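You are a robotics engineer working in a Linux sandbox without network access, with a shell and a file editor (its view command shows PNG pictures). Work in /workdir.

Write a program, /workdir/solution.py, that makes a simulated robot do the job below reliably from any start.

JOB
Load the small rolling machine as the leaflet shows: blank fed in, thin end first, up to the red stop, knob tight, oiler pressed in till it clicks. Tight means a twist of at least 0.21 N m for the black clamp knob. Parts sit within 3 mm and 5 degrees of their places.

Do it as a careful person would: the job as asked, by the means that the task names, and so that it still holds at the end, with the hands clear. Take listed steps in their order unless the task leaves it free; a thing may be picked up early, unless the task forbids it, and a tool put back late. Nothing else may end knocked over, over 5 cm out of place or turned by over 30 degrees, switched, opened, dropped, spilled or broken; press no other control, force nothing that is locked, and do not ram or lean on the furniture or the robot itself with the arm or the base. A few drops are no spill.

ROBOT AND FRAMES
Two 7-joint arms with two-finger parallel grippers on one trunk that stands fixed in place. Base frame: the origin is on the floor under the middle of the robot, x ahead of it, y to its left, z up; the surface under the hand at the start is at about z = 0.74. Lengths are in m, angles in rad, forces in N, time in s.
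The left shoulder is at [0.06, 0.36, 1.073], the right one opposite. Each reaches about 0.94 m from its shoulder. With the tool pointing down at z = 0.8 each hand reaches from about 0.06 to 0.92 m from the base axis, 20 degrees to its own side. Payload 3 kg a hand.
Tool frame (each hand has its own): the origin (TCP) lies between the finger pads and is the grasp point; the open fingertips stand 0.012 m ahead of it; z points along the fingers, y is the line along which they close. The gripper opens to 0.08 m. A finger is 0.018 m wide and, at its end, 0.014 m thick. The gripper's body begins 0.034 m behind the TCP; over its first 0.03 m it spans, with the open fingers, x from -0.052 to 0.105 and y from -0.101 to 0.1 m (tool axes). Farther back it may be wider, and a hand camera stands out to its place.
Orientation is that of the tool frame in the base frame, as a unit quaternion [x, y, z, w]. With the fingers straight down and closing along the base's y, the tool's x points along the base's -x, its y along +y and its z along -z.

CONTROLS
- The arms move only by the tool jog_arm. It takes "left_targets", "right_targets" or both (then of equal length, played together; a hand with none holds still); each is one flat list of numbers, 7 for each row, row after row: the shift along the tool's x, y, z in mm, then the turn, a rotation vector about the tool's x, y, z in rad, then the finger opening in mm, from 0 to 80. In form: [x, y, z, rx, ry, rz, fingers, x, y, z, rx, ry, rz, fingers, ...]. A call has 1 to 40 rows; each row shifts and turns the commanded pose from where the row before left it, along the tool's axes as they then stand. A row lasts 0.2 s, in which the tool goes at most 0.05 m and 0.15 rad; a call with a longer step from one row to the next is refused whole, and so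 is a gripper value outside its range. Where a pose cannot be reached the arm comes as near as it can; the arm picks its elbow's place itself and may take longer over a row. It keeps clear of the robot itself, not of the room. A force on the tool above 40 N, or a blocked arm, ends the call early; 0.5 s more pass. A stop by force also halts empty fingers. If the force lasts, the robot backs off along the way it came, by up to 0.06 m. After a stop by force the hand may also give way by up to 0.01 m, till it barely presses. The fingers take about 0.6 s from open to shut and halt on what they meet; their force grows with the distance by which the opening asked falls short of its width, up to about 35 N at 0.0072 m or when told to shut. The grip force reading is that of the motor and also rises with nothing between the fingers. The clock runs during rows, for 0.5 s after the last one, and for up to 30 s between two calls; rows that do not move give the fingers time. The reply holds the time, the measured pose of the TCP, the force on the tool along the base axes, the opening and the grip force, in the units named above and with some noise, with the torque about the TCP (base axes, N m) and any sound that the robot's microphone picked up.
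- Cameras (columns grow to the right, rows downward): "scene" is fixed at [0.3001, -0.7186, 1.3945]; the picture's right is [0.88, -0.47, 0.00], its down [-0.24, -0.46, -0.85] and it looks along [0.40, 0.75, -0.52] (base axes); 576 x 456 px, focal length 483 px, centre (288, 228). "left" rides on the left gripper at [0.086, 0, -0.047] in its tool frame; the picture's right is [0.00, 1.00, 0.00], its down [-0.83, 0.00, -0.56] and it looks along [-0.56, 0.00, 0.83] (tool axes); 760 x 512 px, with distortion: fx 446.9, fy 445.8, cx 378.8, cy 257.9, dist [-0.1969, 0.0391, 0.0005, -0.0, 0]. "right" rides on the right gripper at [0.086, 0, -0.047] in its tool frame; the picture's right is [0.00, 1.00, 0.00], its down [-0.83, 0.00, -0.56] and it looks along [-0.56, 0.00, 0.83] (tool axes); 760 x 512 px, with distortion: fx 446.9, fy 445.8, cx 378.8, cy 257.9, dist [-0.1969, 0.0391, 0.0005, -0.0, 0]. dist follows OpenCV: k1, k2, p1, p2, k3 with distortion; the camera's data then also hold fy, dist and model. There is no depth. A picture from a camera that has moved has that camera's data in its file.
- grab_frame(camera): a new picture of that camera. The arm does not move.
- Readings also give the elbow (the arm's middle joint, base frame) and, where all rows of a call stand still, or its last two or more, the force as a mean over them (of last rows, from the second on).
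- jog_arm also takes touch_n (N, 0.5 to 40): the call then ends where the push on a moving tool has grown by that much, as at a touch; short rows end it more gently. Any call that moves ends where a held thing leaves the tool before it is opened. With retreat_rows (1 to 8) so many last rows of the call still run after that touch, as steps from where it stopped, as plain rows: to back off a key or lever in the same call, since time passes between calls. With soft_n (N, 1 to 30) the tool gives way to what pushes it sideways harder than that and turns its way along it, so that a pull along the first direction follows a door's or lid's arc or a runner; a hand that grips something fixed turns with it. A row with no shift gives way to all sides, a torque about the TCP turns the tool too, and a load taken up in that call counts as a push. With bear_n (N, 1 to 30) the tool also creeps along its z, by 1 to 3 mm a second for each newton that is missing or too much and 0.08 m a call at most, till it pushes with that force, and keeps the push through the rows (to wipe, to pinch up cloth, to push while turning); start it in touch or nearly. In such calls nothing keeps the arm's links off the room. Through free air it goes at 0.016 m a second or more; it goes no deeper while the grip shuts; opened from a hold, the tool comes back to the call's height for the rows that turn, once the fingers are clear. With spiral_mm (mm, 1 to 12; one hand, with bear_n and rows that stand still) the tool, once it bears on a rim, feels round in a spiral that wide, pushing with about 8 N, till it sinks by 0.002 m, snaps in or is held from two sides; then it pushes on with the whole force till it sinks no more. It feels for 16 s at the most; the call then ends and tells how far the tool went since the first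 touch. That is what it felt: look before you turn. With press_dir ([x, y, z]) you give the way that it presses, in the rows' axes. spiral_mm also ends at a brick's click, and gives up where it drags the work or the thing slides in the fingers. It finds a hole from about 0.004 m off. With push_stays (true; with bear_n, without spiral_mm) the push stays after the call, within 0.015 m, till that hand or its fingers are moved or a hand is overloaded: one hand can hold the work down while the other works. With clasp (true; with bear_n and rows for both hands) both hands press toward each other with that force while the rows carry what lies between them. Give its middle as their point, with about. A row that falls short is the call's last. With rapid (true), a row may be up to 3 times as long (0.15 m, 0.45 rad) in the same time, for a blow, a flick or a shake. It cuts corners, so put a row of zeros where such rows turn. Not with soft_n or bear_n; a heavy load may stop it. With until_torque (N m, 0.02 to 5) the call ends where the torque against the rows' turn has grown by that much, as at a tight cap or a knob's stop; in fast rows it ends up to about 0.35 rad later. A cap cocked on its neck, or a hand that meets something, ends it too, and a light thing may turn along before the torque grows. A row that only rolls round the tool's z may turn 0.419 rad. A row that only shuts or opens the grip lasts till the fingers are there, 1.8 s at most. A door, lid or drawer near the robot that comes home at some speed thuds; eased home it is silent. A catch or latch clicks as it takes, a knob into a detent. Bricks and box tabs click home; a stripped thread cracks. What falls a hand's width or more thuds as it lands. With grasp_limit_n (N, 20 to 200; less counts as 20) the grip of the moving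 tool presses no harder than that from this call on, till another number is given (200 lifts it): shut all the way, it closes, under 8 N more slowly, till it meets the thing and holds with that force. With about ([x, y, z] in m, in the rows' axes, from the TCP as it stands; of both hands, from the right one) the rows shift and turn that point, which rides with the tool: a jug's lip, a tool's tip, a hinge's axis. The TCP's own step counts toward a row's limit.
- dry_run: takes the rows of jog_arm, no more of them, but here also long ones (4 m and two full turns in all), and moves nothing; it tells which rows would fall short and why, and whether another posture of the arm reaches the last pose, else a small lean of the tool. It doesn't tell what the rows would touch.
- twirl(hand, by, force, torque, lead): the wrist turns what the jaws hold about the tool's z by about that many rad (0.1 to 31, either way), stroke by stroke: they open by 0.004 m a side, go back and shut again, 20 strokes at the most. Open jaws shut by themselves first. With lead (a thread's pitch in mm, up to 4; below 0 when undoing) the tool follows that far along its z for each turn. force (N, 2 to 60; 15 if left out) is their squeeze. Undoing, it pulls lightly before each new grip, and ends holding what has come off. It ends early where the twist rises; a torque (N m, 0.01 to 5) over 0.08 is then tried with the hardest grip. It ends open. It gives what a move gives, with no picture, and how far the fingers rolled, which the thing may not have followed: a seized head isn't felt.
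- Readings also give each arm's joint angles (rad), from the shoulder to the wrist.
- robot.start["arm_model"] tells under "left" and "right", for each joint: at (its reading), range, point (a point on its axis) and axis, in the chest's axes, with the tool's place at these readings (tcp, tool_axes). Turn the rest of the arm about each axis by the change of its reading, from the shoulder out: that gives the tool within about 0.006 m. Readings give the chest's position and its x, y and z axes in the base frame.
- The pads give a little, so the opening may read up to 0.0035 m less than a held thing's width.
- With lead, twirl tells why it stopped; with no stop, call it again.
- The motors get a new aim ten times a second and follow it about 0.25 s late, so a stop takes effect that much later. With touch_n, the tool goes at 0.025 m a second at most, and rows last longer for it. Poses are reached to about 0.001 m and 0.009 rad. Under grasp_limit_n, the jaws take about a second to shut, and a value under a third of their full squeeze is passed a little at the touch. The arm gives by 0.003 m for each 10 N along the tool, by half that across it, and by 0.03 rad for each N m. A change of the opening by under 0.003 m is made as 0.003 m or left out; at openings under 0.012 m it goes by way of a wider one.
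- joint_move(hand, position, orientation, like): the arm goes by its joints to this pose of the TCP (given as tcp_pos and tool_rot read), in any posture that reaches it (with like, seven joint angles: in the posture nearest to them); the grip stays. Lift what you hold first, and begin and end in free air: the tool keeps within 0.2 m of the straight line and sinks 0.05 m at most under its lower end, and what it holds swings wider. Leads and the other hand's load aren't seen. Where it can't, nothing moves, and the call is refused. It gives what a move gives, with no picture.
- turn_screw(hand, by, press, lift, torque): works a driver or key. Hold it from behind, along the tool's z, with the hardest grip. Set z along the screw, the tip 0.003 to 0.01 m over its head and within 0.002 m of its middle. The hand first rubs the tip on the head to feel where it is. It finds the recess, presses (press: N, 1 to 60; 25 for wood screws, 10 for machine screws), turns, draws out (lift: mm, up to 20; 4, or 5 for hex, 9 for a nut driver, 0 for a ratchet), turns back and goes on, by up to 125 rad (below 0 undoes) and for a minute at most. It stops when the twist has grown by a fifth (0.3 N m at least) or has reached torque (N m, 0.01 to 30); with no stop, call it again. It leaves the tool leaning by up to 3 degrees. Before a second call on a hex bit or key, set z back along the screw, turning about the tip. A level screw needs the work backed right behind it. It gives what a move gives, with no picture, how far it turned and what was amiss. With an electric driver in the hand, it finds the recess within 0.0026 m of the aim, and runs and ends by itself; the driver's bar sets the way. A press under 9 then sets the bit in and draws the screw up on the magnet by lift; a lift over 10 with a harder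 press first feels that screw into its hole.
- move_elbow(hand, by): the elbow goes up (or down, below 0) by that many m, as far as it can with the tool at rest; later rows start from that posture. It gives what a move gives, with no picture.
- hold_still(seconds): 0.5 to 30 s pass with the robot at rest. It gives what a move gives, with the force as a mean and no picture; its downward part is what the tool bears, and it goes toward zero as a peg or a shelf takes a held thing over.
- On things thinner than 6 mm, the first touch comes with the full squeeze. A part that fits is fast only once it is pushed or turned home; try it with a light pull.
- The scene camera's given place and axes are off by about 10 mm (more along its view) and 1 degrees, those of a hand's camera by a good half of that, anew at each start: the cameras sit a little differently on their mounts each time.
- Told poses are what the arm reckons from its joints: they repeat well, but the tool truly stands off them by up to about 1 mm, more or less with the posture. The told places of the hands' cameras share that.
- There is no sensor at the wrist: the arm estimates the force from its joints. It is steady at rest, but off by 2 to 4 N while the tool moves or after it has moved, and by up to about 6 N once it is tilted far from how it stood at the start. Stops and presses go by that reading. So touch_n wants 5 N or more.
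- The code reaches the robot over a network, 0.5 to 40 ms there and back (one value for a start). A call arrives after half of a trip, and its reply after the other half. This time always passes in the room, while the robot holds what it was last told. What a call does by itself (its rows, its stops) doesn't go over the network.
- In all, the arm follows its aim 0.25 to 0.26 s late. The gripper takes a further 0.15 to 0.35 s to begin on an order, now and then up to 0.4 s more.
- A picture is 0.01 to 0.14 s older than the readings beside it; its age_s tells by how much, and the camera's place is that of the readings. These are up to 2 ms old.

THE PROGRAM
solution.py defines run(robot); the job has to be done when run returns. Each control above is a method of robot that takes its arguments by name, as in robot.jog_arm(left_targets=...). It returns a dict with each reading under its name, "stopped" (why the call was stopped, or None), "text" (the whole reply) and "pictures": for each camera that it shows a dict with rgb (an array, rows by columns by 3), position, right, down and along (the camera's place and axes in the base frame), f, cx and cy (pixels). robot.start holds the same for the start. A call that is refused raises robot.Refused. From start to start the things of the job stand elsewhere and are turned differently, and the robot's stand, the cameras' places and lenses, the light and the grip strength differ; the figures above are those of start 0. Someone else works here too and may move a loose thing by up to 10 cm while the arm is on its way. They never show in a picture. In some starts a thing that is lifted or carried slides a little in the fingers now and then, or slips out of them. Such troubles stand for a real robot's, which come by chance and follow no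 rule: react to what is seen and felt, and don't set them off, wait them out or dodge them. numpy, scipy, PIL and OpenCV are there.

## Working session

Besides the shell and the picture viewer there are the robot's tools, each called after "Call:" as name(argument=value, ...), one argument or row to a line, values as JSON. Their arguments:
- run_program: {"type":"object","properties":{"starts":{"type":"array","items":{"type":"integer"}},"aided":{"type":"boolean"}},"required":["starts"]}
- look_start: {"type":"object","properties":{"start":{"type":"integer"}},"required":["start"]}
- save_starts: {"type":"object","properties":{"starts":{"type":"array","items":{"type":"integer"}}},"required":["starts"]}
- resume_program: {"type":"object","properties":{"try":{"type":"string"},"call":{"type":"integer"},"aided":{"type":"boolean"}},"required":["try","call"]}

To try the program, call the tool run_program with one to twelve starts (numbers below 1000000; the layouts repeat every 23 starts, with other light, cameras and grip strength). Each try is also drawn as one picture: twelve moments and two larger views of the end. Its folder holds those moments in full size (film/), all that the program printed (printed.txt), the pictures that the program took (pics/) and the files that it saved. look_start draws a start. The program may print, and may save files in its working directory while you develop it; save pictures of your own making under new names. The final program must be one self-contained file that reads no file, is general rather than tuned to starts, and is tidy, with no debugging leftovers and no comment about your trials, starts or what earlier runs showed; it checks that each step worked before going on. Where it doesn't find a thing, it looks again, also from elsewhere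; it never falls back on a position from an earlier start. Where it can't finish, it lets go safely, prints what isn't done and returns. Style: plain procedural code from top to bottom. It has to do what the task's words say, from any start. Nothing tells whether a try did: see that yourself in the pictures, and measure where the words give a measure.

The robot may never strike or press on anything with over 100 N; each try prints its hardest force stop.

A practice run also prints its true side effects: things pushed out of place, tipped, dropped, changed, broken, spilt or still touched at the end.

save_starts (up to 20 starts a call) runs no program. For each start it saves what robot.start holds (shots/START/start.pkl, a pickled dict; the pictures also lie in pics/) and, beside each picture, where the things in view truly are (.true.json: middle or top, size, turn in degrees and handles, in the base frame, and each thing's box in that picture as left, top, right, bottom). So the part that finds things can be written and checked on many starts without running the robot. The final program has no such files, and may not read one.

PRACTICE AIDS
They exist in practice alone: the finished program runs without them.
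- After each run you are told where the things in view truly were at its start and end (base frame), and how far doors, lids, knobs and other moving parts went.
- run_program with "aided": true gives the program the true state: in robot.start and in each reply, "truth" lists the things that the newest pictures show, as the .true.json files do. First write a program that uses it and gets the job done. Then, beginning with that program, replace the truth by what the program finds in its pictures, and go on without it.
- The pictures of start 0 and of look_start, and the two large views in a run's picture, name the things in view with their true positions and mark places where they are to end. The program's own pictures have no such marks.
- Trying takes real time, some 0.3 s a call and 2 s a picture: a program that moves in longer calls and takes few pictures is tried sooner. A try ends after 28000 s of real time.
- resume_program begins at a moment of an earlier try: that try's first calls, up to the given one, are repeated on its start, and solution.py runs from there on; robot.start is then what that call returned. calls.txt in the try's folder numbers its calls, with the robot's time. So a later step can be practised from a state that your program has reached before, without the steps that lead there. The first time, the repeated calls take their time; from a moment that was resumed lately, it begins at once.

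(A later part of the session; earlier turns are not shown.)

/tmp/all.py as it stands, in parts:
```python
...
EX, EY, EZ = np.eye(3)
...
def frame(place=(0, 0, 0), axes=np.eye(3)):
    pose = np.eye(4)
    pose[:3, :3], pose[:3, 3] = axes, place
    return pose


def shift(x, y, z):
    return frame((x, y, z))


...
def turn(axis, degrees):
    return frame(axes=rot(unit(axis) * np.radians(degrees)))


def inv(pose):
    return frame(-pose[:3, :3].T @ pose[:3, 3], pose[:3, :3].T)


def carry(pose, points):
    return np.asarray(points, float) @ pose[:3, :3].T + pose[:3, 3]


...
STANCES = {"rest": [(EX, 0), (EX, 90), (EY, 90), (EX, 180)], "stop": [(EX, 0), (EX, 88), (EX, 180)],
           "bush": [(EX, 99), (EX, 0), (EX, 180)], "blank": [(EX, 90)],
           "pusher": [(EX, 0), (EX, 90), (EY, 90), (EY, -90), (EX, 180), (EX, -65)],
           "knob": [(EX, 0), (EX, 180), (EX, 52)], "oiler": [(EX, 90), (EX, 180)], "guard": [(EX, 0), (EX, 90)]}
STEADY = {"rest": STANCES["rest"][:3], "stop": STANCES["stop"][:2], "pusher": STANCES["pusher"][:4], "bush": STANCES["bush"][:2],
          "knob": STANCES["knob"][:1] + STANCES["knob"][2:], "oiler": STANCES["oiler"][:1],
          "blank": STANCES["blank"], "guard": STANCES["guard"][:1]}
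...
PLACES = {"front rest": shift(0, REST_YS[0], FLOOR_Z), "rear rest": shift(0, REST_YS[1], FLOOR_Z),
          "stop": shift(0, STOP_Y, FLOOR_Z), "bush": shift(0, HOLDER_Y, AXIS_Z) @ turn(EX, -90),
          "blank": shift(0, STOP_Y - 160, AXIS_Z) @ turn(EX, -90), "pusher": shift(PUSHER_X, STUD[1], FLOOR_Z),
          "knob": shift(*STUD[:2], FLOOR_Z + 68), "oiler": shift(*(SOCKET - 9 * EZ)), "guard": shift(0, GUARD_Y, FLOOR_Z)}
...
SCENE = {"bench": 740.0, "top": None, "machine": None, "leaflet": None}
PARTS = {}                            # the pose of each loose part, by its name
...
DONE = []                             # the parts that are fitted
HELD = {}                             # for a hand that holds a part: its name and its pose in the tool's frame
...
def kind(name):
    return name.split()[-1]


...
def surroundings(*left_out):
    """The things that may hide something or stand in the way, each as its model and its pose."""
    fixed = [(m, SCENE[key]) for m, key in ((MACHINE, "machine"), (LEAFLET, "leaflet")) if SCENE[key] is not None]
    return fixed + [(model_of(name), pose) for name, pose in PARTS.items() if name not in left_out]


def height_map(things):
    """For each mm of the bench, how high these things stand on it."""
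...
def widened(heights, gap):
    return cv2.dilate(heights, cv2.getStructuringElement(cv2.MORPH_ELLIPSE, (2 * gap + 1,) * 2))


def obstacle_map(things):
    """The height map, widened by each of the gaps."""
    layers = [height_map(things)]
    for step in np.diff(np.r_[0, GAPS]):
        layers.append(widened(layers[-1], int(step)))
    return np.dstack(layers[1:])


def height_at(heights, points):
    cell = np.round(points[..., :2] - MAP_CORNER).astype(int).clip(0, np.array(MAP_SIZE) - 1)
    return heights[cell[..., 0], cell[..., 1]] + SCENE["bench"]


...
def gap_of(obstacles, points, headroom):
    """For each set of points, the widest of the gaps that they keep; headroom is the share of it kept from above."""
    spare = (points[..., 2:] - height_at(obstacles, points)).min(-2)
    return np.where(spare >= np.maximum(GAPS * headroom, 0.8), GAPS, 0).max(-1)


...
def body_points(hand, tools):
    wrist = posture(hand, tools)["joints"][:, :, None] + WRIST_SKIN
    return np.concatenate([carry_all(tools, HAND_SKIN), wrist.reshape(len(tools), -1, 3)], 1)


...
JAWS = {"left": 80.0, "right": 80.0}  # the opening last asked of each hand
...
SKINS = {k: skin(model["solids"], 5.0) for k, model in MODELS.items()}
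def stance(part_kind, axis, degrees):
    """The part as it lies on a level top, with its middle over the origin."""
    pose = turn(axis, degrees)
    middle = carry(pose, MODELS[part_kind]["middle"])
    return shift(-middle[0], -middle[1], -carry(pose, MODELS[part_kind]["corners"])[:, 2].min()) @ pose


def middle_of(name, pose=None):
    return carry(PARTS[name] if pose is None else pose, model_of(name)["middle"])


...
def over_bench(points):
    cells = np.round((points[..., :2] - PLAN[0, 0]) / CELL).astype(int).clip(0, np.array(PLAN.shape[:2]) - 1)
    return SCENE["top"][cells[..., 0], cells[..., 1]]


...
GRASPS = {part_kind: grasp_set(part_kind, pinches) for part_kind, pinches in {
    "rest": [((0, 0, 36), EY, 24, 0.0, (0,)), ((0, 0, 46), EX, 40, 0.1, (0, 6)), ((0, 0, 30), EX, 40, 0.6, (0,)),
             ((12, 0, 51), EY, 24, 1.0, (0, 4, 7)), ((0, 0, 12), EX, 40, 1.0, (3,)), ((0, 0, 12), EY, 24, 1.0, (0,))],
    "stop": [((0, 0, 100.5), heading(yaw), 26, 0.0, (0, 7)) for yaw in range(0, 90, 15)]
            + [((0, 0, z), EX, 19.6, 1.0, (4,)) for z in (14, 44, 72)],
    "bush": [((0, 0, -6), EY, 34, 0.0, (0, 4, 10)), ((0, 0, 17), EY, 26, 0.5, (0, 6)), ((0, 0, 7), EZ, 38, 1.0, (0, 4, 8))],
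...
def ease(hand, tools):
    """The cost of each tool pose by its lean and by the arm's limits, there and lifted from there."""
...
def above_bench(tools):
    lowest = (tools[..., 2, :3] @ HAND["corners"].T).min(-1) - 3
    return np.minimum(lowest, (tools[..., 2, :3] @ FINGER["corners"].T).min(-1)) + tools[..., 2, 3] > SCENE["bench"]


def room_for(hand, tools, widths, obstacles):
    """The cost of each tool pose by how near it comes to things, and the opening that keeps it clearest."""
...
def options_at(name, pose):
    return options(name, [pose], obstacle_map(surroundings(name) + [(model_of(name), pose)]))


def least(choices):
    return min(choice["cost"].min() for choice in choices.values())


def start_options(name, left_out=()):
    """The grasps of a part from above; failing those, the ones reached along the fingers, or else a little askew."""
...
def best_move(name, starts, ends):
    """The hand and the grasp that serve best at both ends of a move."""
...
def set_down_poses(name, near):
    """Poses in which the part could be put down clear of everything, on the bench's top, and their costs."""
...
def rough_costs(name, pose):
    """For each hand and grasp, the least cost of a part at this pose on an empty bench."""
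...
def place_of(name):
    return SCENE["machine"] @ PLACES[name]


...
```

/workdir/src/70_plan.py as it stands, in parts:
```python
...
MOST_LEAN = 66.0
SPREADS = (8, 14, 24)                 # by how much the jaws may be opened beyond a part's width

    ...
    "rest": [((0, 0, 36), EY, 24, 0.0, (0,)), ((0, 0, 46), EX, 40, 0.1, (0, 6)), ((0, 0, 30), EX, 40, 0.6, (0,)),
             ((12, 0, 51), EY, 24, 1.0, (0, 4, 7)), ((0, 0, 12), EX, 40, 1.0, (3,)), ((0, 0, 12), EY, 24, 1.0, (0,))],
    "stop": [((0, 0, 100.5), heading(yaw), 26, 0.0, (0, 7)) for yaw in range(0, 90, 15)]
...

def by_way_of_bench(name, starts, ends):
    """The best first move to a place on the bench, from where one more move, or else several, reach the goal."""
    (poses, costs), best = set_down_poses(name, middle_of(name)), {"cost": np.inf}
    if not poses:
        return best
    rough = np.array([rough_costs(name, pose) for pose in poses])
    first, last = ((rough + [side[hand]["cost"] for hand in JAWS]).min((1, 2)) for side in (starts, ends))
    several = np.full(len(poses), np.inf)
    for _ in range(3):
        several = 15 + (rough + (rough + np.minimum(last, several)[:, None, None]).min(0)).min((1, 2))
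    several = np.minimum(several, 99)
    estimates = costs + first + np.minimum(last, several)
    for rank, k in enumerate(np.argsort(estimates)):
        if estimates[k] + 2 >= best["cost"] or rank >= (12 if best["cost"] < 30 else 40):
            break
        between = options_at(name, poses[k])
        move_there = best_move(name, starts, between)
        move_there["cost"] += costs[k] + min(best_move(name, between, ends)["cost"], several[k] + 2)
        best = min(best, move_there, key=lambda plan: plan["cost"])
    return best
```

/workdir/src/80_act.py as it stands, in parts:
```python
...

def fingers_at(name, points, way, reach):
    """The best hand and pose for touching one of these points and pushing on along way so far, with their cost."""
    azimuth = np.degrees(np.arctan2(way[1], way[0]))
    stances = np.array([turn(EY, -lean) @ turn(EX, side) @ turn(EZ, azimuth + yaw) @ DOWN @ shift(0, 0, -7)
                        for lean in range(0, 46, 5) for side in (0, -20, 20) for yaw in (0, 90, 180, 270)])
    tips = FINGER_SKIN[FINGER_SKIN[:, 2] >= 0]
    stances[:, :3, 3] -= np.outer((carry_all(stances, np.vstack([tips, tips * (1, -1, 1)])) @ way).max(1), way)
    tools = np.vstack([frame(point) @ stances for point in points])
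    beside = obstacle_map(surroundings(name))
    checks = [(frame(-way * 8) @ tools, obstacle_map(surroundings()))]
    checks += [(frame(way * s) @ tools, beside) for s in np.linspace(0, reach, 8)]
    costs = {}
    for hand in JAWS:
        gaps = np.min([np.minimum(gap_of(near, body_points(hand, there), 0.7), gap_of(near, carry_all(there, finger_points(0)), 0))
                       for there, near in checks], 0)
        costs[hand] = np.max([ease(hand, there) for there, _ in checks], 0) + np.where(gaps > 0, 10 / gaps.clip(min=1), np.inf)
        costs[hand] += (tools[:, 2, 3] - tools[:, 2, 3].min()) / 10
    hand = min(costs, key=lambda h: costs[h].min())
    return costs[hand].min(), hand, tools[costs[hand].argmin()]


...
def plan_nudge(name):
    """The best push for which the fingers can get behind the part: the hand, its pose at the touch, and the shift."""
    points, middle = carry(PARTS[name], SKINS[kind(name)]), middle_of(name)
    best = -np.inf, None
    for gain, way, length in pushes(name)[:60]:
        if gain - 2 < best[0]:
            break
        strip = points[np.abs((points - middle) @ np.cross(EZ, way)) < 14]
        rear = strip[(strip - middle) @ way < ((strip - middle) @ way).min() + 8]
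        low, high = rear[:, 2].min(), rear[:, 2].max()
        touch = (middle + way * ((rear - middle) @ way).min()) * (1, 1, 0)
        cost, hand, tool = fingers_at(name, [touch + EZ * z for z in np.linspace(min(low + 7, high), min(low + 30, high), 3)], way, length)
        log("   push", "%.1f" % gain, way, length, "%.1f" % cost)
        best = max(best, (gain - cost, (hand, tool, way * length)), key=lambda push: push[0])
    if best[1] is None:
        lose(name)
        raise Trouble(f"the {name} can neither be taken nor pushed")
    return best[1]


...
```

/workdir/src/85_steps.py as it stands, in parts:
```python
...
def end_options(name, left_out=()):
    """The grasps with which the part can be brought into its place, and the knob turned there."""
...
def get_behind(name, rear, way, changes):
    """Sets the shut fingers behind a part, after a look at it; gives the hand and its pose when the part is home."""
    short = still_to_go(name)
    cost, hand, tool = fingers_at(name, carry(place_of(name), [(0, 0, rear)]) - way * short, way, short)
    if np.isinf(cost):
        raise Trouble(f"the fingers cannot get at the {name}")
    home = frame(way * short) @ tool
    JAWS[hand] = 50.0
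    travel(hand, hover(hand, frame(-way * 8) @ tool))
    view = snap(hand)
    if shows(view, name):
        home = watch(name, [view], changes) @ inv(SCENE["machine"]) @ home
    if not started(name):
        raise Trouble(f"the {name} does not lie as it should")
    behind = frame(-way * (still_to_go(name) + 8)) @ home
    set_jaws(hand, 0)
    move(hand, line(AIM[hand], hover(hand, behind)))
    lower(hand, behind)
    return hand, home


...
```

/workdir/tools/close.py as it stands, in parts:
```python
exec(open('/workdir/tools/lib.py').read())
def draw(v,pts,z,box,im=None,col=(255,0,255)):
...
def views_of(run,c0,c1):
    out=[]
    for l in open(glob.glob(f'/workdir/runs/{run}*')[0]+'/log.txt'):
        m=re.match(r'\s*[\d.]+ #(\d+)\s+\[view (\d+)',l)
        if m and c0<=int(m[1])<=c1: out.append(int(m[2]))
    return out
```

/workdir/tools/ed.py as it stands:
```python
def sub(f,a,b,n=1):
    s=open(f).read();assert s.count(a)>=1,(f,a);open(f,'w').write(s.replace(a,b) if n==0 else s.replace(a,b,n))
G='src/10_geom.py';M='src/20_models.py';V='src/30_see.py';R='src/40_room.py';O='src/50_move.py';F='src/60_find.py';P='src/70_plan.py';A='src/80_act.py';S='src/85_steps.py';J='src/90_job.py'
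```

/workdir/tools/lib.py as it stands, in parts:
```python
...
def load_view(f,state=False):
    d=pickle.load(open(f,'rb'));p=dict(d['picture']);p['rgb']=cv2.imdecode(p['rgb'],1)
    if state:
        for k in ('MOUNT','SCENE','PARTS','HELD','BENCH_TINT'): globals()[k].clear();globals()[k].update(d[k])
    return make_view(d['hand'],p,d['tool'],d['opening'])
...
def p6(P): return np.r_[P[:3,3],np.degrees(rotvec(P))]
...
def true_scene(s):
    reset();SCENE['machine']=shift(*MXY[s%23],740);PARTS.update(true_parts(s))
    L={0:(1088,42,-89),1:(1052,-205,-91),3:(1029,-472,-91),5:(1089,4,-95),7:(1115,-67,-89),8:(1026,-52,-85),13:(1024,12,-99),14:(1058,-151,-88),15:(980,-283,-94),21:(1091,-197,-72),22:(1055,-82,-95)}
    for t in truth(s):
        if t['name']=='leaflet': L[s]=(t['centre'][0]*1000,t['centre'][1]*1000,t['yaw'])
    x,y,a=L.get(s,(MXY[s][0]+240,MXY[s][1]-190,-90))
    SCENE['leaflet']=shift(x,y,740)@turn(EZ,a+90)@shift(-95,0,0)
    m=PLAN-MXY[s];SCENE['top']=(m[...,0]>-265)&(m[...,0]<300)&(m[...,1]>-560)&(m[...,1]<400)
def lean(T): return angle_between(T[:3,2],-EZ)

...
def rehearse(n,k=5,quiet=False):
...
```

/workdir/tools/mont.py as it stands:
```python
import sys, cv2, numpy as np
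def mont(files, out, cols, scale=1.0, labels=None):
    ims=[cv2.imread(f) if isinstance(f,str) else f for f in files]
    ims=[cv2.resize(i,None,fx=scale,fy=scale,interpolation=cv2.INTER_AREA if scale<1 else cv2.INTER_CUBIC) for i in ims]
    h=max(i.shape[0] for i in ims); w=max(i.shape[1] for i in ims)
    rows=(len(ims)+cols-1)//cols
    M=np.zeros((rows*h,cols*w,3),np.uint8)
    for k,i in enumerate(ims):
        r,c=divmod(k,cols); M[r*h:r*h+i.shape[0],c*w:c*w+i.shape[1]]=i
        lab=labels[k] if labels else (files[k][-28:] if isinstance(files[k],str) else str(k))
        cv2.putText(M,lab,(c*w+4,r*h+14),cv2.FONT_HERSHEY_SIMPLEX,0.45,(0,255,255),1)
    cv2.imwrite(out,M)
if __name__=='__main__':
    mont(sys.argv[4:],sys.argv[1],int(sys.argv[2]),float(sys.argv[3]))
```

```bash
cd /workdir && tools/lg 040 | grep "tip\|righted\|level" | head -40
```

```text
 916.9 #524 tip 0 [-0.27 0.71 -3.24 0.35 0.08 0.29] [0.1 0.7 -2.8]
 919.1 #525 level [-0.84 -3.25 9.77 0.25 0.16 0.07] [-0.1 0.7 -1.3]
 920.3 #526 righted [-0.37 -1.73 5.18 -0.17 0.18 0.13] [-1.9 -1.6 -0.7]
 928.4 #533 tip 0 [0.23 1.16 -2.77 0.31 -0.16 0.25] [1.2 -2. -3.7]
 930.6 #534 level [-1.07 -3.06 9.78 0.25 0.26 0.29] [1.7 0.3 -2.3]
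 931.7 #535 righted [-0.69 -1.23 5.48 -0.12 0.18 0.35] [0.7 -2. -1.7]
 939.9 #542 tip 0 [-0.61 0.04 -3.37 0.03 0.1 0.] [-0.7 -0.6 -0.8]
 942.1 #543 level [-0.91 -2.95 9.22 0.02 0.15 0.1] [-1.4 1.7 -2.7]
 943.2 #544 righted [-1.16 -2.01 4.63 -0.1 0.31 0.27] [-0.4 -1. 0.2]
 951.8 #551 tip 0 [0.29 -0.03 0.42 0.06 -0.15 0.12] [0.4 -0.9 -0.9]
 956.0 #555 tip -1 [0.58 0.28 0.34 0.11 -0.06 -0.04] [-0.4 -1.2 -1.4]
 959.9 #559 tip 1 [0.32 0.31 -3.04 0.02 -0.13 -0.11] [-1.5 0.6 -1.5]
 962.2 #560 level [0.72 -2.53 9.41 0.23 0.17 0.18] [-0.4 1.3 -2.4]
 963.3 #561 righted [0.98 -2.03 4.92 -0.26 0.28 0.26] [-0.8 -2.1 -0.6]
 971.5 #568 tip 0 [1.14 -0.09 0.25 -0.12 -0.13 -0.14] [-1.5 2.2 1.5]
 975.0 #572 tip -1 [0.39 -0.06 -3.85 -0.03 0.05 -0.05] [0.5 1.4 0.1]
 977.2 #573 level [-1.56 -2.8 8.96 0.38 0.06 -0.03] [-2.3 0.1 -1.4]
 978.4 #574 righted [-1.07 -1.14 4.46 0.07 -0.12 0.02] [-1.3 -0.7 -0.8]
 986.8 #581 tip 0 [0.04 -0.02 -3.17 0.15 0.18 -0.02] [0.4 0.6 -0.8]
 989.0 #582 level [-0.27 -3.49 9.6 0.3 0.11 0.13] [-0.1 -0.8 -2.7]
 990.1 #583 righted [0.52 -1.05 4.6 0.03 0.08 0.2] [-0.6 -0.3 -1.5]
 998.3 #590 tip 0 [-0.17 0.58 -2.97 0.05 0.37 0.22] [-0.3 -1.5 -1.9]
1000.5 #591 level [-0.68 -3.45 9.66 0.18 0.16 0.25] [-0.9 -0.9 -4.2]
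1001.6 #592 righted [-0.41 -1.94 5.06 -0.1 0.12 0.42] [-0.2 -4.2 -2.2]
```

```bash
cd /workdir && tools/lg 030_start24 "===== pusher" 150 | grep -v "in hand\|machine \[\|off \[\|down None\|grip " | head -50; cat > /tmp/t1.py <<'E'
exec(open('/workdir/tools/close.py').read())
load_view(glob.glob('/workdir/runs/030_start24*')[0]+'/v%03d.pkl'%views_of('030_start24',0,255)[-1],True)
DONE[:]=['front rest','rear rest','stop','bush','blank']
print({k:p6(v).round() for k,v in PARTS.items()},HELD.keys(),p6(SCENE['machine']))
ends=end_options('pusher')
G=GRASPS['pusher']
for h in JAWS:
    c=ends[h]['cost'];print(h,np.isfinite(c).sum(),c.min())
    for k in np.argsort(c)[:14]:
        if np.isfinite(c[k]): print('  ',k,'%.1f'%c[k],G['poses'][k][:3,3],'z',G['poses'][k][:3,2],'y',G['poses'][k][:3,1],'lean %.0f'%lean(ends[h]['tool'][k]))
for lie in STEADY['pusher']+STANCES['pusher'][4:]:
    P=shift(650,-300,740)@stance('pusher',*lie);print(lie,'nose dir',P[:3,1],'up',P[:3,2])
E
python /tmp/t1.py
```

```text
 400.4 #213 ===== pusher call 213
 400.4 #213 plan pusher via None pusher right direct 4.7 detour inf
 409.2 #215 again pusher 0.92 [678.45 -101.1 739.58 -0.05 -0.02 -176.92] [2.28 0.08]
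 411.2 #217 again pusher 0.85 [678.56 -101.13 739.48 -0.08 -0. -176.97] [0.16 0.06]
 419.8 #224 ~ jog_arm stopped in row 6 (right hand): the held thing left the tool; the commanded pose is now the measured one []
 419.8 #224 TROUBLE the pusher has slipped out of the fingers
 419.8 #224 ===== pusher call 224
 437.0 #233 review oiler 0.44 [0.2 0.]
 437.0 #233 review knob 0.65 [0.1 0.5]
 437.0 #233 find pusher 0.77 545 [680.48 -70.12 757.77 23.8 114.34 114.32]
 437.0 #233 plan pusher via None pusher None direct inf detour 28.4
 451.2 #235 again pusher 0.82 [680.04 -70.17 757.67 23.72 114.4 114.38] [0.5 0.1]
 451.2 #235 review oiler 0.49 [0.4 0.2]
 453.6 #237 again pusher 0.71 [680.22 -70.12 757.65 23.65 114.47 114.41] [0.15 0.08]
 477.6 #255 again pusher 0.74 [697.04 -588.28 757.74 0.19 -126.77 -127.37] [1.48 0.11]
 477.6 #255 plan pusher via None pusher None direct inf detour 27.6
 482.3 #257 again pusher 0.82 [697.12 -588.13 757.48 0.17 -126.79 -127.37] [0.32 0.02]
 484.7 #259 again pusher 0.70 [696.98 -588.1 757.49 0.13 -126.84 -127.36] [0.12 0.05]
 506.7 #277 again pusher 0.73 [696.6 -589.48 757.72 -0.25 -127.09 -127.46] [1.47 0.12]
 506.7 #277 plan pusher via None pusher None direct inf detour 27.6
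 511.1 #279 again pusher 0.82 [696.71 -589.24 757.54 0.32 127.08 127.43] [0.34 0.06]
 513.5 #281 again pusher 0.73 [696.68 -589.23 757.47 0.34 127.08 127.4] [0.07 0.03]
 535.2 #299 again pusher 0.25 [696.66 -589.67 758.68 0.34 -125.98 -127.5] [0.93 0.79]
 535.2 #299 TROUBLE the pusher is no longer where it was
 535.2 #299 ===== pusher call 299
 549.5 #307 review guard 0.65 [0.9 0.]
 549.5 #307 review knob 0.60 [0.2 0.6]
 549.5 #307 find pusher 0.80 528 [683.59 -589.07 757.59 0.25 -127.17 -127.16]
 549.5 #307 plan pusher via None pusher None direct inf detour 27.6
 565.3 #309 again pusher 0.85 [683.17 -588.46 757.47 0.11 -127.23 -127.22] [0.72 0.12]
 567.7 #311 again pusher 0.71 [682.99 -588.46 757.63 0.1 -127.23 -127.22] [0.25 0.01]
 590.4 #329 again pusher 0.74 [695.67 -589.27 757.51 0.3 127.09 127.4] [1.49 0.22]
 590.4 #329 plan pusher via None pusher None direct inf detour 27.6
 596.4 #331 again pusher 0.83 [695.74 -589.22 757.39 0.32 127.08 127.39] [0.16 0.02]
 598.8 #333 again pusher 0.72 [695.69 -589.25 757.63 0.33 127.09 127.36] [0.24 0.02]
 621.3 #351 again pusher 0.69 [696.27 -588.6 757.44 -0.53 -126.93 -127.51] [1.78 0.26]
 621.3 #351 plan pusher via None pusher None direct inf detour 27.6
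 627.3 #353 again pusher 0.81 [696.06 -588.39 757.32 -0.58 -126.96 -127.53] [0.31 0.04]
 629.7 #355 again pusher 0.71 [696.36 -588.44 757.39 -0.48 -126.96 -127.47] [0.27 0.08]
 652.1 #373 again pusher 0.26 [694.96 -590.36 758.44 -0.37 -126.84 -127.61] [0.68 0.09]
 652.1 #373 TROUBLE the pusher is no longer where it was
 652.1 #373 ===== pusher call 373
 666.8 #381 review guard 0.64 [1. 0.]
 666.8 #381 review knob 0.60 [0.4 0.3]
 666.8 #381 find pusher 0.81 531 [684.21 -590. 757.53 0.23 127.18 127.16]
 666.8 #381 plan pusher via None pusher None direct inf detour 27.6
 687.5 #383 again pusher 0.85 [683.65 -589.08 757.53 0.39 127.11 127.09] [1.03 0.14]
 690.1 #385 again pusher 0.71 [683.82 -589.13 757.34 0.35 127.1 127.13] [0.24 0.04]
 712.4 #403 again pusher 0.70 [695.97 -589.18 757.63 -0.16 -127.08 -127.28] [1.46 0.03]
 712.4 #403 plan pusher via None pusher None direct inf detour 27.6
{'guard': array([ 803., -497.,  740.,    0.,   -0.,  135.]), 'oiler': array([ 704.,   12.,  756.,    0., -127., -127.]), 'knob': array([ 776., -200.,  740.,    0.,   -0.,  123.]), 'front rest': array([ 835., -102.,  756.,    0.,    0.,    0.]), 'rear rest': array([ 834., -198.,  756.,    0.,    0.,  180.]), 'stop': array([835.,  87., 756.,   0.,   0.,  -0.]), 'bush': array([834., -21., 810., -90.,  -1.,   1.]), 'blank': array([835., -72., 809., -90.,  -0.,   0.]), 'pusher': array([ 697., -590.,  759.,    0., -127., -127.])} dict_keys([]) [834.61  -0.43 739.64  -0.01   0.01  -0.06]
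left 0 inf
right 40 2.373602795682287
   104 2.4 [10.29  0.   60.7 ] z [ 0.34  0.   -0.94] y [0. 1. 0.] lean 20
   108 2.5 [11.13  0.   60.92] z [ 0.17  0.   -0.98] y [0. 1. 0.] lean 10
   103 2.5 [12.  0. 56.] z [ 0.34  0.   -0.94] y [0. 1. 0.] lean 20
   107 2.6 [12.  0. 56.] z [ 0.17  0.   -0.98] y [0. 1. 0.] lean 10
   106 2.9 [10.29  0.   60.7 ] z [ 0.34  0.   -0.94] y [ 0. -1.  0.] lean 20
   110 3.0 [11.13  0.   60.92] z [ 0.17  0.   -0.98] y [ 0. -1.  0.] lean 10
   105 3.1 [12.  0. 56.] z [ 0.34  0.   -0.94] y [ 0. -1.  0.] lean 20
   53 3.1 [ 0.   -1.71 60.7 ] z [-0.    0.34 -0.94] y [-1. -0. -0.] lean 20
   100 3.2 [ 9.5   0.   60.33] z [ 0.5   0.   -0.87] y [0. 1. 0.] lean 30
   49 3.2 [ 0.   -0.87 60.92] z [-0.    0.17 -0.98] y [-1. -0. -0.] lean 10
   109 3.2 [12.  0. 56.] z [ 0.17  0.   -0.98] y [ 0. -1.  0.] lean 10
   52 3.2 [ 0.  0. 56.] z [-0.    0.34 -0.94] y [-1. -0. -0.] lean 20
   48 3.4 [ 0.  0. 56.] z [-0.    0.17 -0.98] y [-1. -0. -0.] lean 10
   56 3.5 [ 0.  0. 56.] z [-0.    0.5  -0.87] y [-1. -0. -0.] lean 30
(array([1., 0., 0.]), 0) nose dir [0. 1. 0.] up [0. 0. 1.]
(array([1., 0., 0.]), 90) nose dir [0. 0. 1.] up [ 0. -1.  0.]
(array([0., 1., 0.]), 90) nose dir [0. 1. 0.] up [1. 0. 0.]
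(array([0., 1., 0.]), -90) nose dir [0. 1. 0.] up [-1.  0.  0.]
(array([1., 0., 0.]), 180) nose dir [ 0. -1.  0.] up [ 0. -0. -1.]
(array([1., 0., 0.]), -65) nose dir [ 0.    0.42 -0.91] up [0.   0.91 0.42]
```

```bash
cd /workdir && cat >> /tmp/t1.py <<'E'
print('----')
name='pusher'
starts=start_options(name)
for h in JAWS:
    c=starts[h]['cost'];print(h,np.isfinite(c).sum(),c.min())
    for k in np.argsort(c)[:40]:
        if np.isfinite(c[k]) and abs(G['poses'][k][2,2])>0.4 and abs(G['poses'][k][0,1])>0.9: print('  ',k,'%.1f'%c[k],G['poses'][k][:3,3],'z',G['poses'][k][:3,2],'y',G['poses'][k][:3,1],'lean %.0f'%lean(starts[h]['tool'][k]))
print([ (k,G['poses'][k][:3,3].round(),G['poses'][k][:3,2].round(2)) for k in range(len(G['poses'])) if abs(G['poses'][k][0,1])>0.9 and G['poses'][k][0,1]>0 and G['poses'][k][1,2]<0 and G['poses'][k][2,2]<0])
E
python /tmp/t1.py | sed -n '/----/,$p'
```

```text
----
left 0 inf
right 19 2.1329686014610445
   198 2.9 [ 0.  0. 12.] z [ 0.   -0.87  0.5 ] y [1. 0. 0.] lean 30
   199 3.1 [ 0.  0. 12.] z [ 0.   -0.87  0.5 ] y [-1.  0.  0.] lean 30
   1 4.0 [-0.    4.33 53.5 ] z [ 0.   -0.87  0.5 ] y [1. 0. 0.] lean 30
   197 4.2 [ 0.  0. 12.] z [ 0.   -0.77  0.64] y [-1.  0.  0.] lean 40
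   164 4.3 [ 0.  0. 36.] z [ 0.   -0.87  0.5 ] y [1. 0. 0.] lean 30
   3 4.3 [-0.    4.33 53.5 ] z [ 0.   -0.87  0.5 ] y [-1.  0.  0.] lean 30
   195 5.0 [ 0.  0. 12.] z [ 0.   -0.64  0.77] y [-1.  0.  0.] lean 50
   165 6.1 [ 0.  0. 36.] z [ 0.   -0.87  0.5 ] y [-1.  0.  0.] lean 30
[(12, array([-0.,  5., 57.]), array([ 0.  , -0.98, -0.17])), (14, array([ 0.,  0., 56.]), array([ 0.  , -0.94, -0.34])), (15, array([-0.,  5., 58.]), array([ 0.  , -0.94, -0.34])), (18, array([ 0.,  0., 56.]), array([ 0.  , -0.87, -0.5 ])), (19, array([-0.,  4., 58.]), array([ 0.  , -0.87, -0.5 ])), (22, array([ 0.,  0., 56.]), array([ 0.  , -0.77, -0.64])), (23, array([-0.,  4., 59.]), array([ 0.  , -0.77, -0.64])), (26, array([ 0.,  0., 56.]), array([ 0.  , -0.64, -0.77])), (27, array([-0.,  3., 60.]), array([ 0.  , -0.64, -0.77])), (30, array([ 0.,  0., 56.]), array([ 0.  , -0.5 , -0.87])), (31, array([-0.,  2., 60.]), array([ 0.  , -0.5 , -0.87])), (34, array([ 0.,  0., 56.]), array([ 0.  , -0.34, -0.94])), (35, array([-0.,  2., 61.]), array([ 0.  , -0.34, -0.94])), (38, array([ 0.,  0., 56.]), array([ 0.  , -0.17, -0.98])), (39, array([-0.,  1., 61.]), array([ 0.  , -0.17, -0.98])), (42, array([ 0.,  0., 56.]), array([ 0., -0., -1.])), (43, array([-0.,  0., 61.]), array([ 0., -0., -1.])), (170, array([ 0.,  0., 36.]), array([ 0., -0., -1.])), (206, array([ 0.,  0., 12.]), array([ 0.  , -0.98, -0.17]))]
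```

```bash
cd /workdir && python - <<'E'
exec(open('tools/ed.py').read())
s=open(P).read()
a=s.index('def by_way_of_bench')
s=s[:a]+'''def cheapest_chain(first, between, last, spot_costs):
    """The cheapest way from start to goal over one to three set-down poses, given each one's costs by hand and grasp."""
    onward = [last]
    for _ in range(3):
        to_goal = spot_costs + (between + onward[-1]).min(1)
        onward.append(np.minimum(last, EXTRA_MOVE + (between + to_goal[:, None]).min(0)))
    chain, here, total = [], first, None
    for after in onward[2::-1]:
        costs = (between + here).min(1) + spot_costs + (between + after).min(1)
        if chain and (here + last).min() <= EXTRA_MOVE + costs.min():
            break
        total = costs.min() if total is None else total
        chain.append(costs.argmin())
        here = between[chain[-1]]
    return total, chain


def by_way_of_bench(name, starts, ends):
    """The best first move to a place on the bench from where the goal can be reached, in one more move or several."""
    def both(choices):
        return np.concatenate([choices[hand]["cost"] for hand in JAWS])

    poses, spot_costs = set_down_poses(name, middle_of(name))
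    between, checked = np.array([rough_costs(name, pose).ravel() + 2.2 for pose in poses]), {}
    while poses and len(checked) < 60:
        total, chain = cheapest_chain(both(starts), between, both(ends), spot_costs)
        unchecked = [k for k in chain if k not in checked]
        if np.isinf(total):
            break
        if not unchecked:
            log("   chain", len(chain), len(checked))
            return {**best_move(name, starts, checked[chain[0]]), "cost": total}
        checked[unchecked[0]] = options_at(name, poses[unchecked[0]])
        between[unchecked[0]] = both(checked[unchecked[0]])
    return {"cost": np.inf}
'''
s=s.replace("SPREADS = (8, 14, 24) ","EXTRA_MOVE = 8.0                      # the cost of each further move by way of the bench\nSPREADS = (8, 14, 24) ")
open(P,'w').write(s)
E
cat >> /tmp/t1.py <<'E'
print('====')
def log(*a): print(*a)
with_part = obstacle_map(surroundings())
for k in (18,20,22,24,26,28):
    T=(PARTS[name]@G['poses'][k])[None];h='right'
    print(k,lean(T[0]),above_bench(T),ease(h,T),gap_of(with_part,body_points(h,T),0.7),room_for(h,T,G['widths'][k:k+1],with_part))
print(rehearse('pusher'))
E
python /tmp/t1.py | sed -n '/====/,$p'
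```

```text
====
18 29.71959788461156 [ True] [0.72] [0] (array([inf]), array([74]))
20 29.71959788461156 [ True] [1.77] [0] (array([inf]), array([74]))
22 39.719520935655154 [ True] [1.29] [0] (array([inf]), array([74]))
24 39.719520935655154 [False] [2.85] [0] (array([inf]), array([64]))
26 49.71947093116618 [ True] [2.02] [0] (array([inf]), array([64]))
28 49.71947093116618 [False] [4.29] [0] (array([inf]), array([64]))
   chain 2 16
   plan pusher via None pusher None direct inf detour 27.2
   chain 1 7
   plan pusher via None pusher None direct inf detour 14.7
   plan pusher via None pusher right direct 6.6 detour inf
 set_down(pusher r 27.2 lean 0>0 tilt 90) 4s set_down(pusher r 14.7 lean 50>40 tilt 0) 3s put_in(pusher r 6.6 lean 10>10 tilt 0) 1s
```

```bash
cd /workdir && cat > tools/test_plan.py <<'E'
exec(open('/workdir/tools/lib.py').read())
rng=np.random.default_rng(int(sys.argv[1]))
names=[n for n in PLACES if n!='rear rest' and (len(sys.argv)<3 or kind(n) in sys.argv[2:])]
for name in names:
    for lie in STANCES[kind(name)]:
        s=int(rng.choice([1,4,9,16,18,21,0,6,3,7]))
        true_scene(s);DONE[:]=list(PLACES)[:list(PLACES).index(name)]
        for n in DONE: PARTS[n]=place_of(n)
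        del PARTS[name]
        H=widened(height_map(surroundings()),4)
        while True:
            P=shift(*carry(SCENE['machine'],(rng.uniform(-230,130),rng.uniform(-400,200),0)))@turn(EZ,rng.uniform(0,360))@stance(kind(name),*lie)
            pts=carry(P,SKINS[kind(name)])
            if height_at(H,pts).max()<741 and over_bench(pts).all(): break
        PARTS[name]=P
        print(name,int(np.argmax(lie[0])),lie[1],'L%d'%s,carry(inv(SCENE['machine']),P[:3,3])[:2].round(),rehearse(name,7),flush=True)
E
(timeout 570 python tools/test_plan.py 1 > /tmp/p1.txt 2>&1 &) ; timeout 570 python tools/test_plan.py 2 > /tmp/p2.txt 2>&1; sleep 20; cat /tmp/p1.txt /tmp/p2.txt | sed 's/set_down/sd/g; s/ lean / /g; s/ tilt / t/g; s/front rest/rest/g' | cut -c1-250
```

```text
Still running in the background as job /tmp/bash_jobs.1000/d916bbf9d413 (pid 7524).
```

```bash
sleep 12; cat /tmp/p1.txt /tmp/p2.txt | sed 's/set_down/sd/g; s/ lean / /g; s/ tilt / t/g; s/front rest/rest/g' | cut -c1-250
```

```text
rest 0 0 L18 [-182. -158.]  put_in(rest l 7.7 30>30 t0) 4s
rest 0 90 L21 [-169.  154.]  sd(rest l 19.0 30>60 t0) 5s put_in(rest r 7.5 30>30 t0) 4s
rest 1 90 L9 [ 128. -371.]  sd(guard r 16.0 0>0 t0) 5s put_in(rest r 10.3 30>60 t0) 6s
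rest 0 0 L3 [-210. -235.]  put_in(rest r 7.5 30>30 t0) 6s
rest 0 90 L9 [ 129. -127.]  !!the rest can neither be taken nor pushed
rest 1 90 L6 [-171. -323.]  put_in(rest r 12.9 40>50 t0) 4s
```

```bash
cd /workdir && sed -i '1a import faulthandler; faulthandler.dump_traceback_later(int(os.environ.get("TB",9999)),exit=True)' tools/test_plan.py && TB=45 python tools/test_plan.py 1 rest 2>&1 | tail -20; uptime
```

```text
front rest 0 0 L18 [-182. -158.]  put_in(front rest l 7.7 lean 30>30 tilt 0) 4s
front rest 0 90 L21 [-169.  154.]  set_down(front rest l 19.0 lean 30>60 tilt 0) 5s put_in(front rest r 7.5 lean 30>30 tilt 0) 4s
front rest 1 90 L9 [ 128. -371.]  set_down(guard r 16.0 lean 0>0 tilt 0) 4s put_in(front rest r 10.3 lean 30>60 tilt 0) 6s
Timeout (0:00:45)!
Thread 0x00007fd90a6a6780 (most recent call first):
  File "/tmp/all.py", line 663 in height_at
  File "/tmp/all.py", line 672 in gap_of
  File "/tmp/all.py", line 1775 in fingers_at
  File "/tmp/all.py", line 1811 in plan_nudge
  File "<string>", line 117 in rehearse
  File "/workdir/tools/test_plan.py", line 17 in <module>
 19:00:08 up  6:31,  0 users,  load average: 0.98, 1.42, 0.94
```

```bash
cd /workdir && cat > /tmp/t2.py <<'E'
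exec(open('/workdir/tools/lib.py').read())
def log(*a): print(*a)
true_scene(6);name='front rest'
PARTS[name]=shift(600,-380,740)@turn(EZ,20)@stance('rest',EX,180)
st=start_options(name);en=end_options(name);print(least(st),least(en))
G=GRASPS['rest']
for h in JAWS:
    c=st[h]['cost']
    for k in np.argsort(c)[:60]:
        if np.isfinite(c[k]): print(h,k,'%.1f'%c[k],G['poses'][k][:3,3],'z',G['poses'][k][:3,2],'y',G['poses'][k][:3,1],'lean %.0f'%lean(st[h]['tool'][k]))
t=time.time();print(by_way_of_bench(name,st,en)['cost'],time.time()-t)
E
python /tmp/t2.py | tail -40
```

```text
3.7620498015557593 1.5535523325600595
right 382 3.8 [0. 0. 9.] z [0. 0. 1.] y [1. 0. 0.] lean 0
right 383 3.8 [0. 0. 9.] z [0. 0. 1.] y [-1.  0.  0.] lean 0
right 385 4.2 [-0.    0.52  9.05] z [ 0.   -0.17  0.98] y [-1.  0.  0.] lean 10
right 436 4.2 [ 0.   -0.52  9.05] z [-0.    0.17  0.98] y [1. 0. 0.] lean 10
right 384 4.2 [-0.    0.52  9.05] z [ 0.   -0.17  0.98] y [1. 0. 0.] lean 10
right 437 4.2 [ 0.   -0.52  9.05] z [-0.    0.17  0.98] y [-1.  0. -0.] lean 10
right 388 4.9 [-0.   1.5  9.4] z [ 0.   -0.5   0.87] y [1. 0. 0.] lean 30
right 433 4.9 [ 0.  -1.5  9.4] z [-0.    0.5   0.87] y [-1.  0. -0.] lean 30
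right 387 5.0 [-0.    1.03  9.18] z [ 0.   -0.34  0.94] y [-1.  0.  0.] lean 20
right 434 5.0 [ 0.   -1.03  9.18] z [-0.    0.34  0.94] y [1. 0. 0.] lean 20
right 390 5.5 [-0.    1.93  9.7 ] z [ 0.   -0.64  0.77] y [1. 0. 0.] lean 40
right 431 5.5 [ 0.   -1.93  9.7 ] z [-0.    0.64  0.77] y [-1.  0. -0.] lean 40
right 389 5.7 [-0.   1.5  9.4] z [ 0.   -0.5   0.87] y [-1.  0.  0.] lean 30
right 432 5.7 [ 0.  -1.5  9.4] z [-0.    0.5   0.87] y [1. 0. 0.] lean 30
right 392 6.2 [-0.    2.3  10.07] z [ 0.   -0.77  0.64] y [1. 0. 0.] lean 50
right 429 6.2 [ 0.   -2.3  10.07] z [-0.    0.77  0.64] y [-1.  0. -0.] lean 50
right 170 6.5 [ 0.  0. 30.] z [ 0.   -0.64  0.77] y [1. 0. 0.] lean 40
right 227 6.5 [ 0.  0. 30.] z [-0.    0.64  0.77] y [-1.  0. -0.] lean 40
right 386 7.0 [-0.    1.03  9.18] z [ 0.   -0.34  0.94] y [1. 0. 0.] lean 20
right 435 7.0 [ 0.   -1.03  9.18] z [-0.    0.34  0.94] y [-1.  0. -0.] lean 20
right 391 8.2 [-0.    1.93  9.7 ] z [ 0.   -0.64  0.77] y [-1.  0.  0.] lean 40
right 430 8.2 [ 0.   -1.93  9.7 ] z [-0.    0.64  0.77] y [1. 0. 0.] lean 40
right 427 10.1 [ 0.  -2.6 10.5] z [-0.    0.87  0.5 ] y [-1.  0. -0.] lean 60
right 394 10.1 [-0.   2.6 10.5] z [ 0.   -0.87  0.5 ] y [1. 0. 0.] lean 60
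inf 0.2511711120605469
```

```bash
cd /workdir && cat >> /tmp/t2.py <<'E'
print('==')
with_part = obstacle_map(surroundings())
for k in range(len(G['poses'])):
    g=G['poses'][k]
    if abs(g[1,1])>0.9 and g[2,2]>0.6 and g[1,1]>0:
        T=(PARTS[name]@g)[None];h='right'
        print(k,g[:3,3],'%.0f'%lean(T[0]),above_bench(T),ease(h,T),gap_of(with_part,body_points(h,T),0.7),room_for(h,T,G['widths'][k:k+1],with_part))
print(len(G['poses']),{k:len(v['poses']) for k,v in GRASPS.items()})
import collections
print(collections.Counter((tuple(np.abs(g[:3,1]).round()),G['costs'][i].round(1)) for i,g in enumerate(G['poses'])))
E
python /tmp/t2.py | sed -n '/==/,$p'
```

```text
==
370 [12.  0. 51.] 50 [False] [inf] [0] (array([inf]), array([32]))
371 [15.06  0.   48.43] 50 [False] [inf] [0] (array([inf]), array([32]))
372 [17.36  0.   46.5 ] 50 [False] [inf] [0] (array([inf]), array([32]))
376 [12.  0. 51.] 40 [False] [inf] [0] (array([inf]), array([32]))
377 [14.57  0.   47.94] 40 [False] [inf] [0] (array([inf]), array([32]))
378 [16.5   0.   45.64] 40 [False] [inf] [0] (array([inf]), array([32]))
438 [ 0.  0. 12.] 0 [ True] [inf] [12] (array([inf]), array([32]))
440 [ 0.  0. 12.] 10 [ True] [inf] [8] (array([inf]), array([32]))
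442 [ 0.  0. 12.] 20 [ True] [inf] [8] (array([inf]), array([32]))
444 [ 0.  0. 12.] 30 [ True] [inf] [8] (array([inf]), array([32]))
446 [ 0.  0. 12.] 40 [ True] [inf] [8] (array([inf]), array([32]))
448 [ 0.  0. 12.] 50 [ True] [inf] [5] (array([inf]), array([32]))
478 [ 0.  0. 12.] 50 [False] [inf] [0] (array([inf]), array([32]))
480 [ 0.  0. 12.] 40 [ True] [inf] [0] (array([inf]), array([32]))
482 [ 0.  0. 12.] 30 [ True] [inf] [0] (array([inf]), array([32]))
484 [ 0.  0. 12.] 20 [ True] [inf] [5] (array([inf]), array([32]))
486 [ 0.  0. 12.] 10 [ True] [inf] [8] (array([inf]), array([32]))
488 {'rest': 488, 'stop': 700, 'bush': 544, 'blank': 522, 'pusher': 307, 'knob': 1008, 'oiler': 718, 'guard': 264}
Counter({((np.float64(0.0), np.float64(1.0), np.float64(0.0)), np.float64(1.0)): 96, ((np.float64(1.0), np.float64(0.0), np.float64(0.0)), np.float64(0.6)): 72, ((np.float64(1.0), np.float64(0.0), np.float64(0.0)), np.float64(0.7)): 58, ((np.float64(1.0), np.float64(0.0), np.float64(0.0)), np.float64(1.3)): 56, ((np.float64(1.0), np.float64(0.0), np.float64(0.0)), np.float64(0.1)): 54, ((np.float64(0.0), np.float64(1.0), np.float64(0.0)), np.float64(1.7)): 52, ((np.float64(0.0), np.float64(1.0), np.float64(0.0)), np.float64(0.0)): 50, ((np.float64(0.0), np.float64(1.0), np.float64(0.0)), np.float64(1.4)): 50})
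```

```bash
cd /workdir && sed -i 's/((0, 0, 12), EX, 40, 1.0, (3,)), ((0, 0, 12), EY, 24, 1.0, (0,))\]/((0, 0, 12), EX, 40, 1.0, (3, 7)), ((0, 0, 12), EY, 24, 1.0, (0,))]/' src/70_plan.py && cat > /tmp/t2.py <<'E'
exec(open('/workdir/tools/lib.py').read())
def log(*a): print(*a)
true_scene(6);name='front rest'
for n in list(PARTS): del PARTS[n]
PARTS[name]=shift(600,-380,740)@turn(EZ,20)@stance('rest',EX,180)
st=start_options(name);en=end_options(name);print(least(st),least(en))
t=time.time();print(by_way_of_bench(name,st,en)['cost'],time.time()-t)
print(rehearse(name))
E
python /tmp/t2.py | tail -40
```

```text
1.7295016782213528 1.5535523325600595
   chain 1 5
16.588942313734997 1.2779860496520996
   chain 1 5
   plan front rest via None front rest None direct inf detour 16.6
   plan front rest via None front rest right direct 8.3 detour inf
 set_down(front rest r 16.6 lean 60>30 tilt 90) 2s put_in(front rest r 8.3 lean 50>40 tilt 0) 1s
```

```bash
cd /workdir && python - <<'E'
exec(open('tools/ed.py').read())
sub(A,'''def fingers_at(name, points, way, reach):
    """The best hand and pose for touching one of these points and pushing on along way so far, with their cost."""''','''def obstacles_round(name):
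    """The obstacles with this part among them, and without it."""
    return obstacle_map(surroundings()), obstacle_map(surroundings(name))


def fingers_at(points, way, reach, with_part, without):
    """The best hand and pose for touching one of these points and pushing on along way so far, with their cost."""''')
sub(A,'''    beside = obstacle_map(surroundings(name))
    checks = [(frame(-way * 8) @ tools, obstacle_map(surroundings()))]
    checks += [(frame(way * s) @ tools, beside) for s in np.linspace(0, reach, 8)]
''','''    checks = [(frame(-way * 8) @ tools, with_part)] + [(frame(way * s) @ tools, without) for s in np.linspace(0, reach, 8)]
''')
sub(A,'''    best = -np.inf, None
    for gain, way, length in pushes''','''    best, obstacles = (-np.inf, None), obstacles_round(name)
    for gain, way, length in pushes''')
sub(A,'''        cost, hand, tool = fingers_at(name, [touch + EZ * z for z in np.linspace(min(low + 7, high), min(low + 30, high), 3)], way, length)''','''        heights = np.linspace(min(low + 7, high), min(low + 30, high), 3)
        cost, hand, tool = fingers_at([touch + EZ * z for z in heights], way, length, *obstacles)''')
sub(S,'''fingers_at(name, carry(place_of(name), [(0, 0, rear)]) - way * short, way, short)''','''fingers_at(carry(place_of(name), [(0, 0, rear)]) - way * short, way, short, *obstacles_round(name))''')
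E
(timeout 500 python tools/test_plan.py 1 > /tmp/p1.txt 2>&1 &) ; timeout 500 python tools/test_plan.py 2 > /tmp/p2.txt 2>&1; sleep 20; cat /tmp/p1.txt /tmp/p2.txt | sed 's/set_down/sd/g; s/ lean / /g; s/ tilt / t/g; s/front rest/rest/g' | cut -c1-250
```

```text
rest 0 0 L18 [-182. -158.]  put_in(rest l 7.7 30>30 t0) 3s
rest 0 90 L21 [-169.  154.]  sd(rest l 19.0 30>60 t0) 4s put_in(rest r 7.5 30>30 t0) 3s
rest 1 90 L9 [ 128. -371.]  sd(guard r 16.0 0>0 t0) 3s put_in(rest r 10.3 30>60 t0) 4s
rest 0 0 L3 [-210. -235.]  put_in(rest r 7.5 30>30 t0) 4s
rest 0 90 L9 [ 129. -127.]  !!the rest can neither be taken nor pushed
rest 1 90 L6 [-171. -323.]  put_in(rest r 12.9 40>50 t0) 5s
```

```bash
cd /workdir && sed -i 's/^        print(name,int/        if os.environ.get("V"): log=print; print(p6(P), s)\n        print(name,int/' tools/test_plan.py && V=1 TB=50 python tools/test_plan.py 1 rest 2>&1 | tail -32 | cut -c1-150
```

```text
[653.26 -58.13 740.     0.     0.    73.24] 18
   plan front rest via None front rest left direct 7.7 detour inf
front rest 0 0 L18 [-182. -158.]  put_in(front rest l 7.7 lean 30>30 tilt 0) 4s
[ 665.71  203.6   751.95    6.28 -124.31 -124.31] 21
   chain 1 4
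   plan front rest via None front rest None direct inf detour 19.0
   plan front rest via None front rest right direct 7.5 detour inf
front rest 0 90 L21 [-169.  154.]  set_down(front rest l 19.0 lean 30>60 tilt 0) 4s put_in(front rest r 7.5 lean 30>30 tilt 0) 4s
[ 963.27 -221.15  760.    121.89   10.98 -121.89] 9
   chain 1 1
   plan front rest via None guard None direct inf detour 16.0
   chain 1 11
   plan front rest via None front rest right direct 10.3 detour 17.8
front rest 1 90 L9 [ 128. -371.]  set_down(guard r 16.0 lean 0>0 tilt 0) 4s put_in(front rest r 10.3 lean 30>60 tilt 0) 5s
Timeout (0:00:50)!
Thread 0x00007f7fb60a8780 (most recent call first):
  File "/tmp/all.py", line 663 in height_at
  File "/tmp/all.py", line 672 in gap_of
  File "/tmp/all.py", line 1778 in fingers_at
  File "/tmp/all.py", line 1815 in plan_nudge
  File "<string>", line 117 in rehearse
  File "/workdir/tools/test_plan.py", line 18 in <module>
```

```bash
cd /workdir && V=1 TB=30 python -u tools/test_plan.py 1 rest 2>&1 | tail -n +14 | head -12| cut -c1-150
```

```text
front rest 1 90 L9 [ 128. -371.]  set_down(guard r 16.0 lean 0>0 tilt 0) 3s put_in(front rest r 10.3 lean 30>60 tilt 0) 4s
[ 817.22 -235.31  797.     93.31 -153.93   -0.  ] 4
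   plan front rest via None front rest None direct inf detour inf
   push 5.9 [-0.77  0.64  0.  ] 15 inf
   push 5.9 [-0.87  0.5   0.  ] 15 inf
Timeout (0:00:30)!
Thread 0x00007f56d6aab780 (most recent call first):
  File "/tmp/all.py", line 662 in height_at
  File "/tmp/all.py", line 672 in gap_of
  File "/tmp/all.py", line 1778 in fingers_at
  File "/tmp/all.py", line 1815 in plan_nudge
  File "<string>", line 117 in rehearse
```

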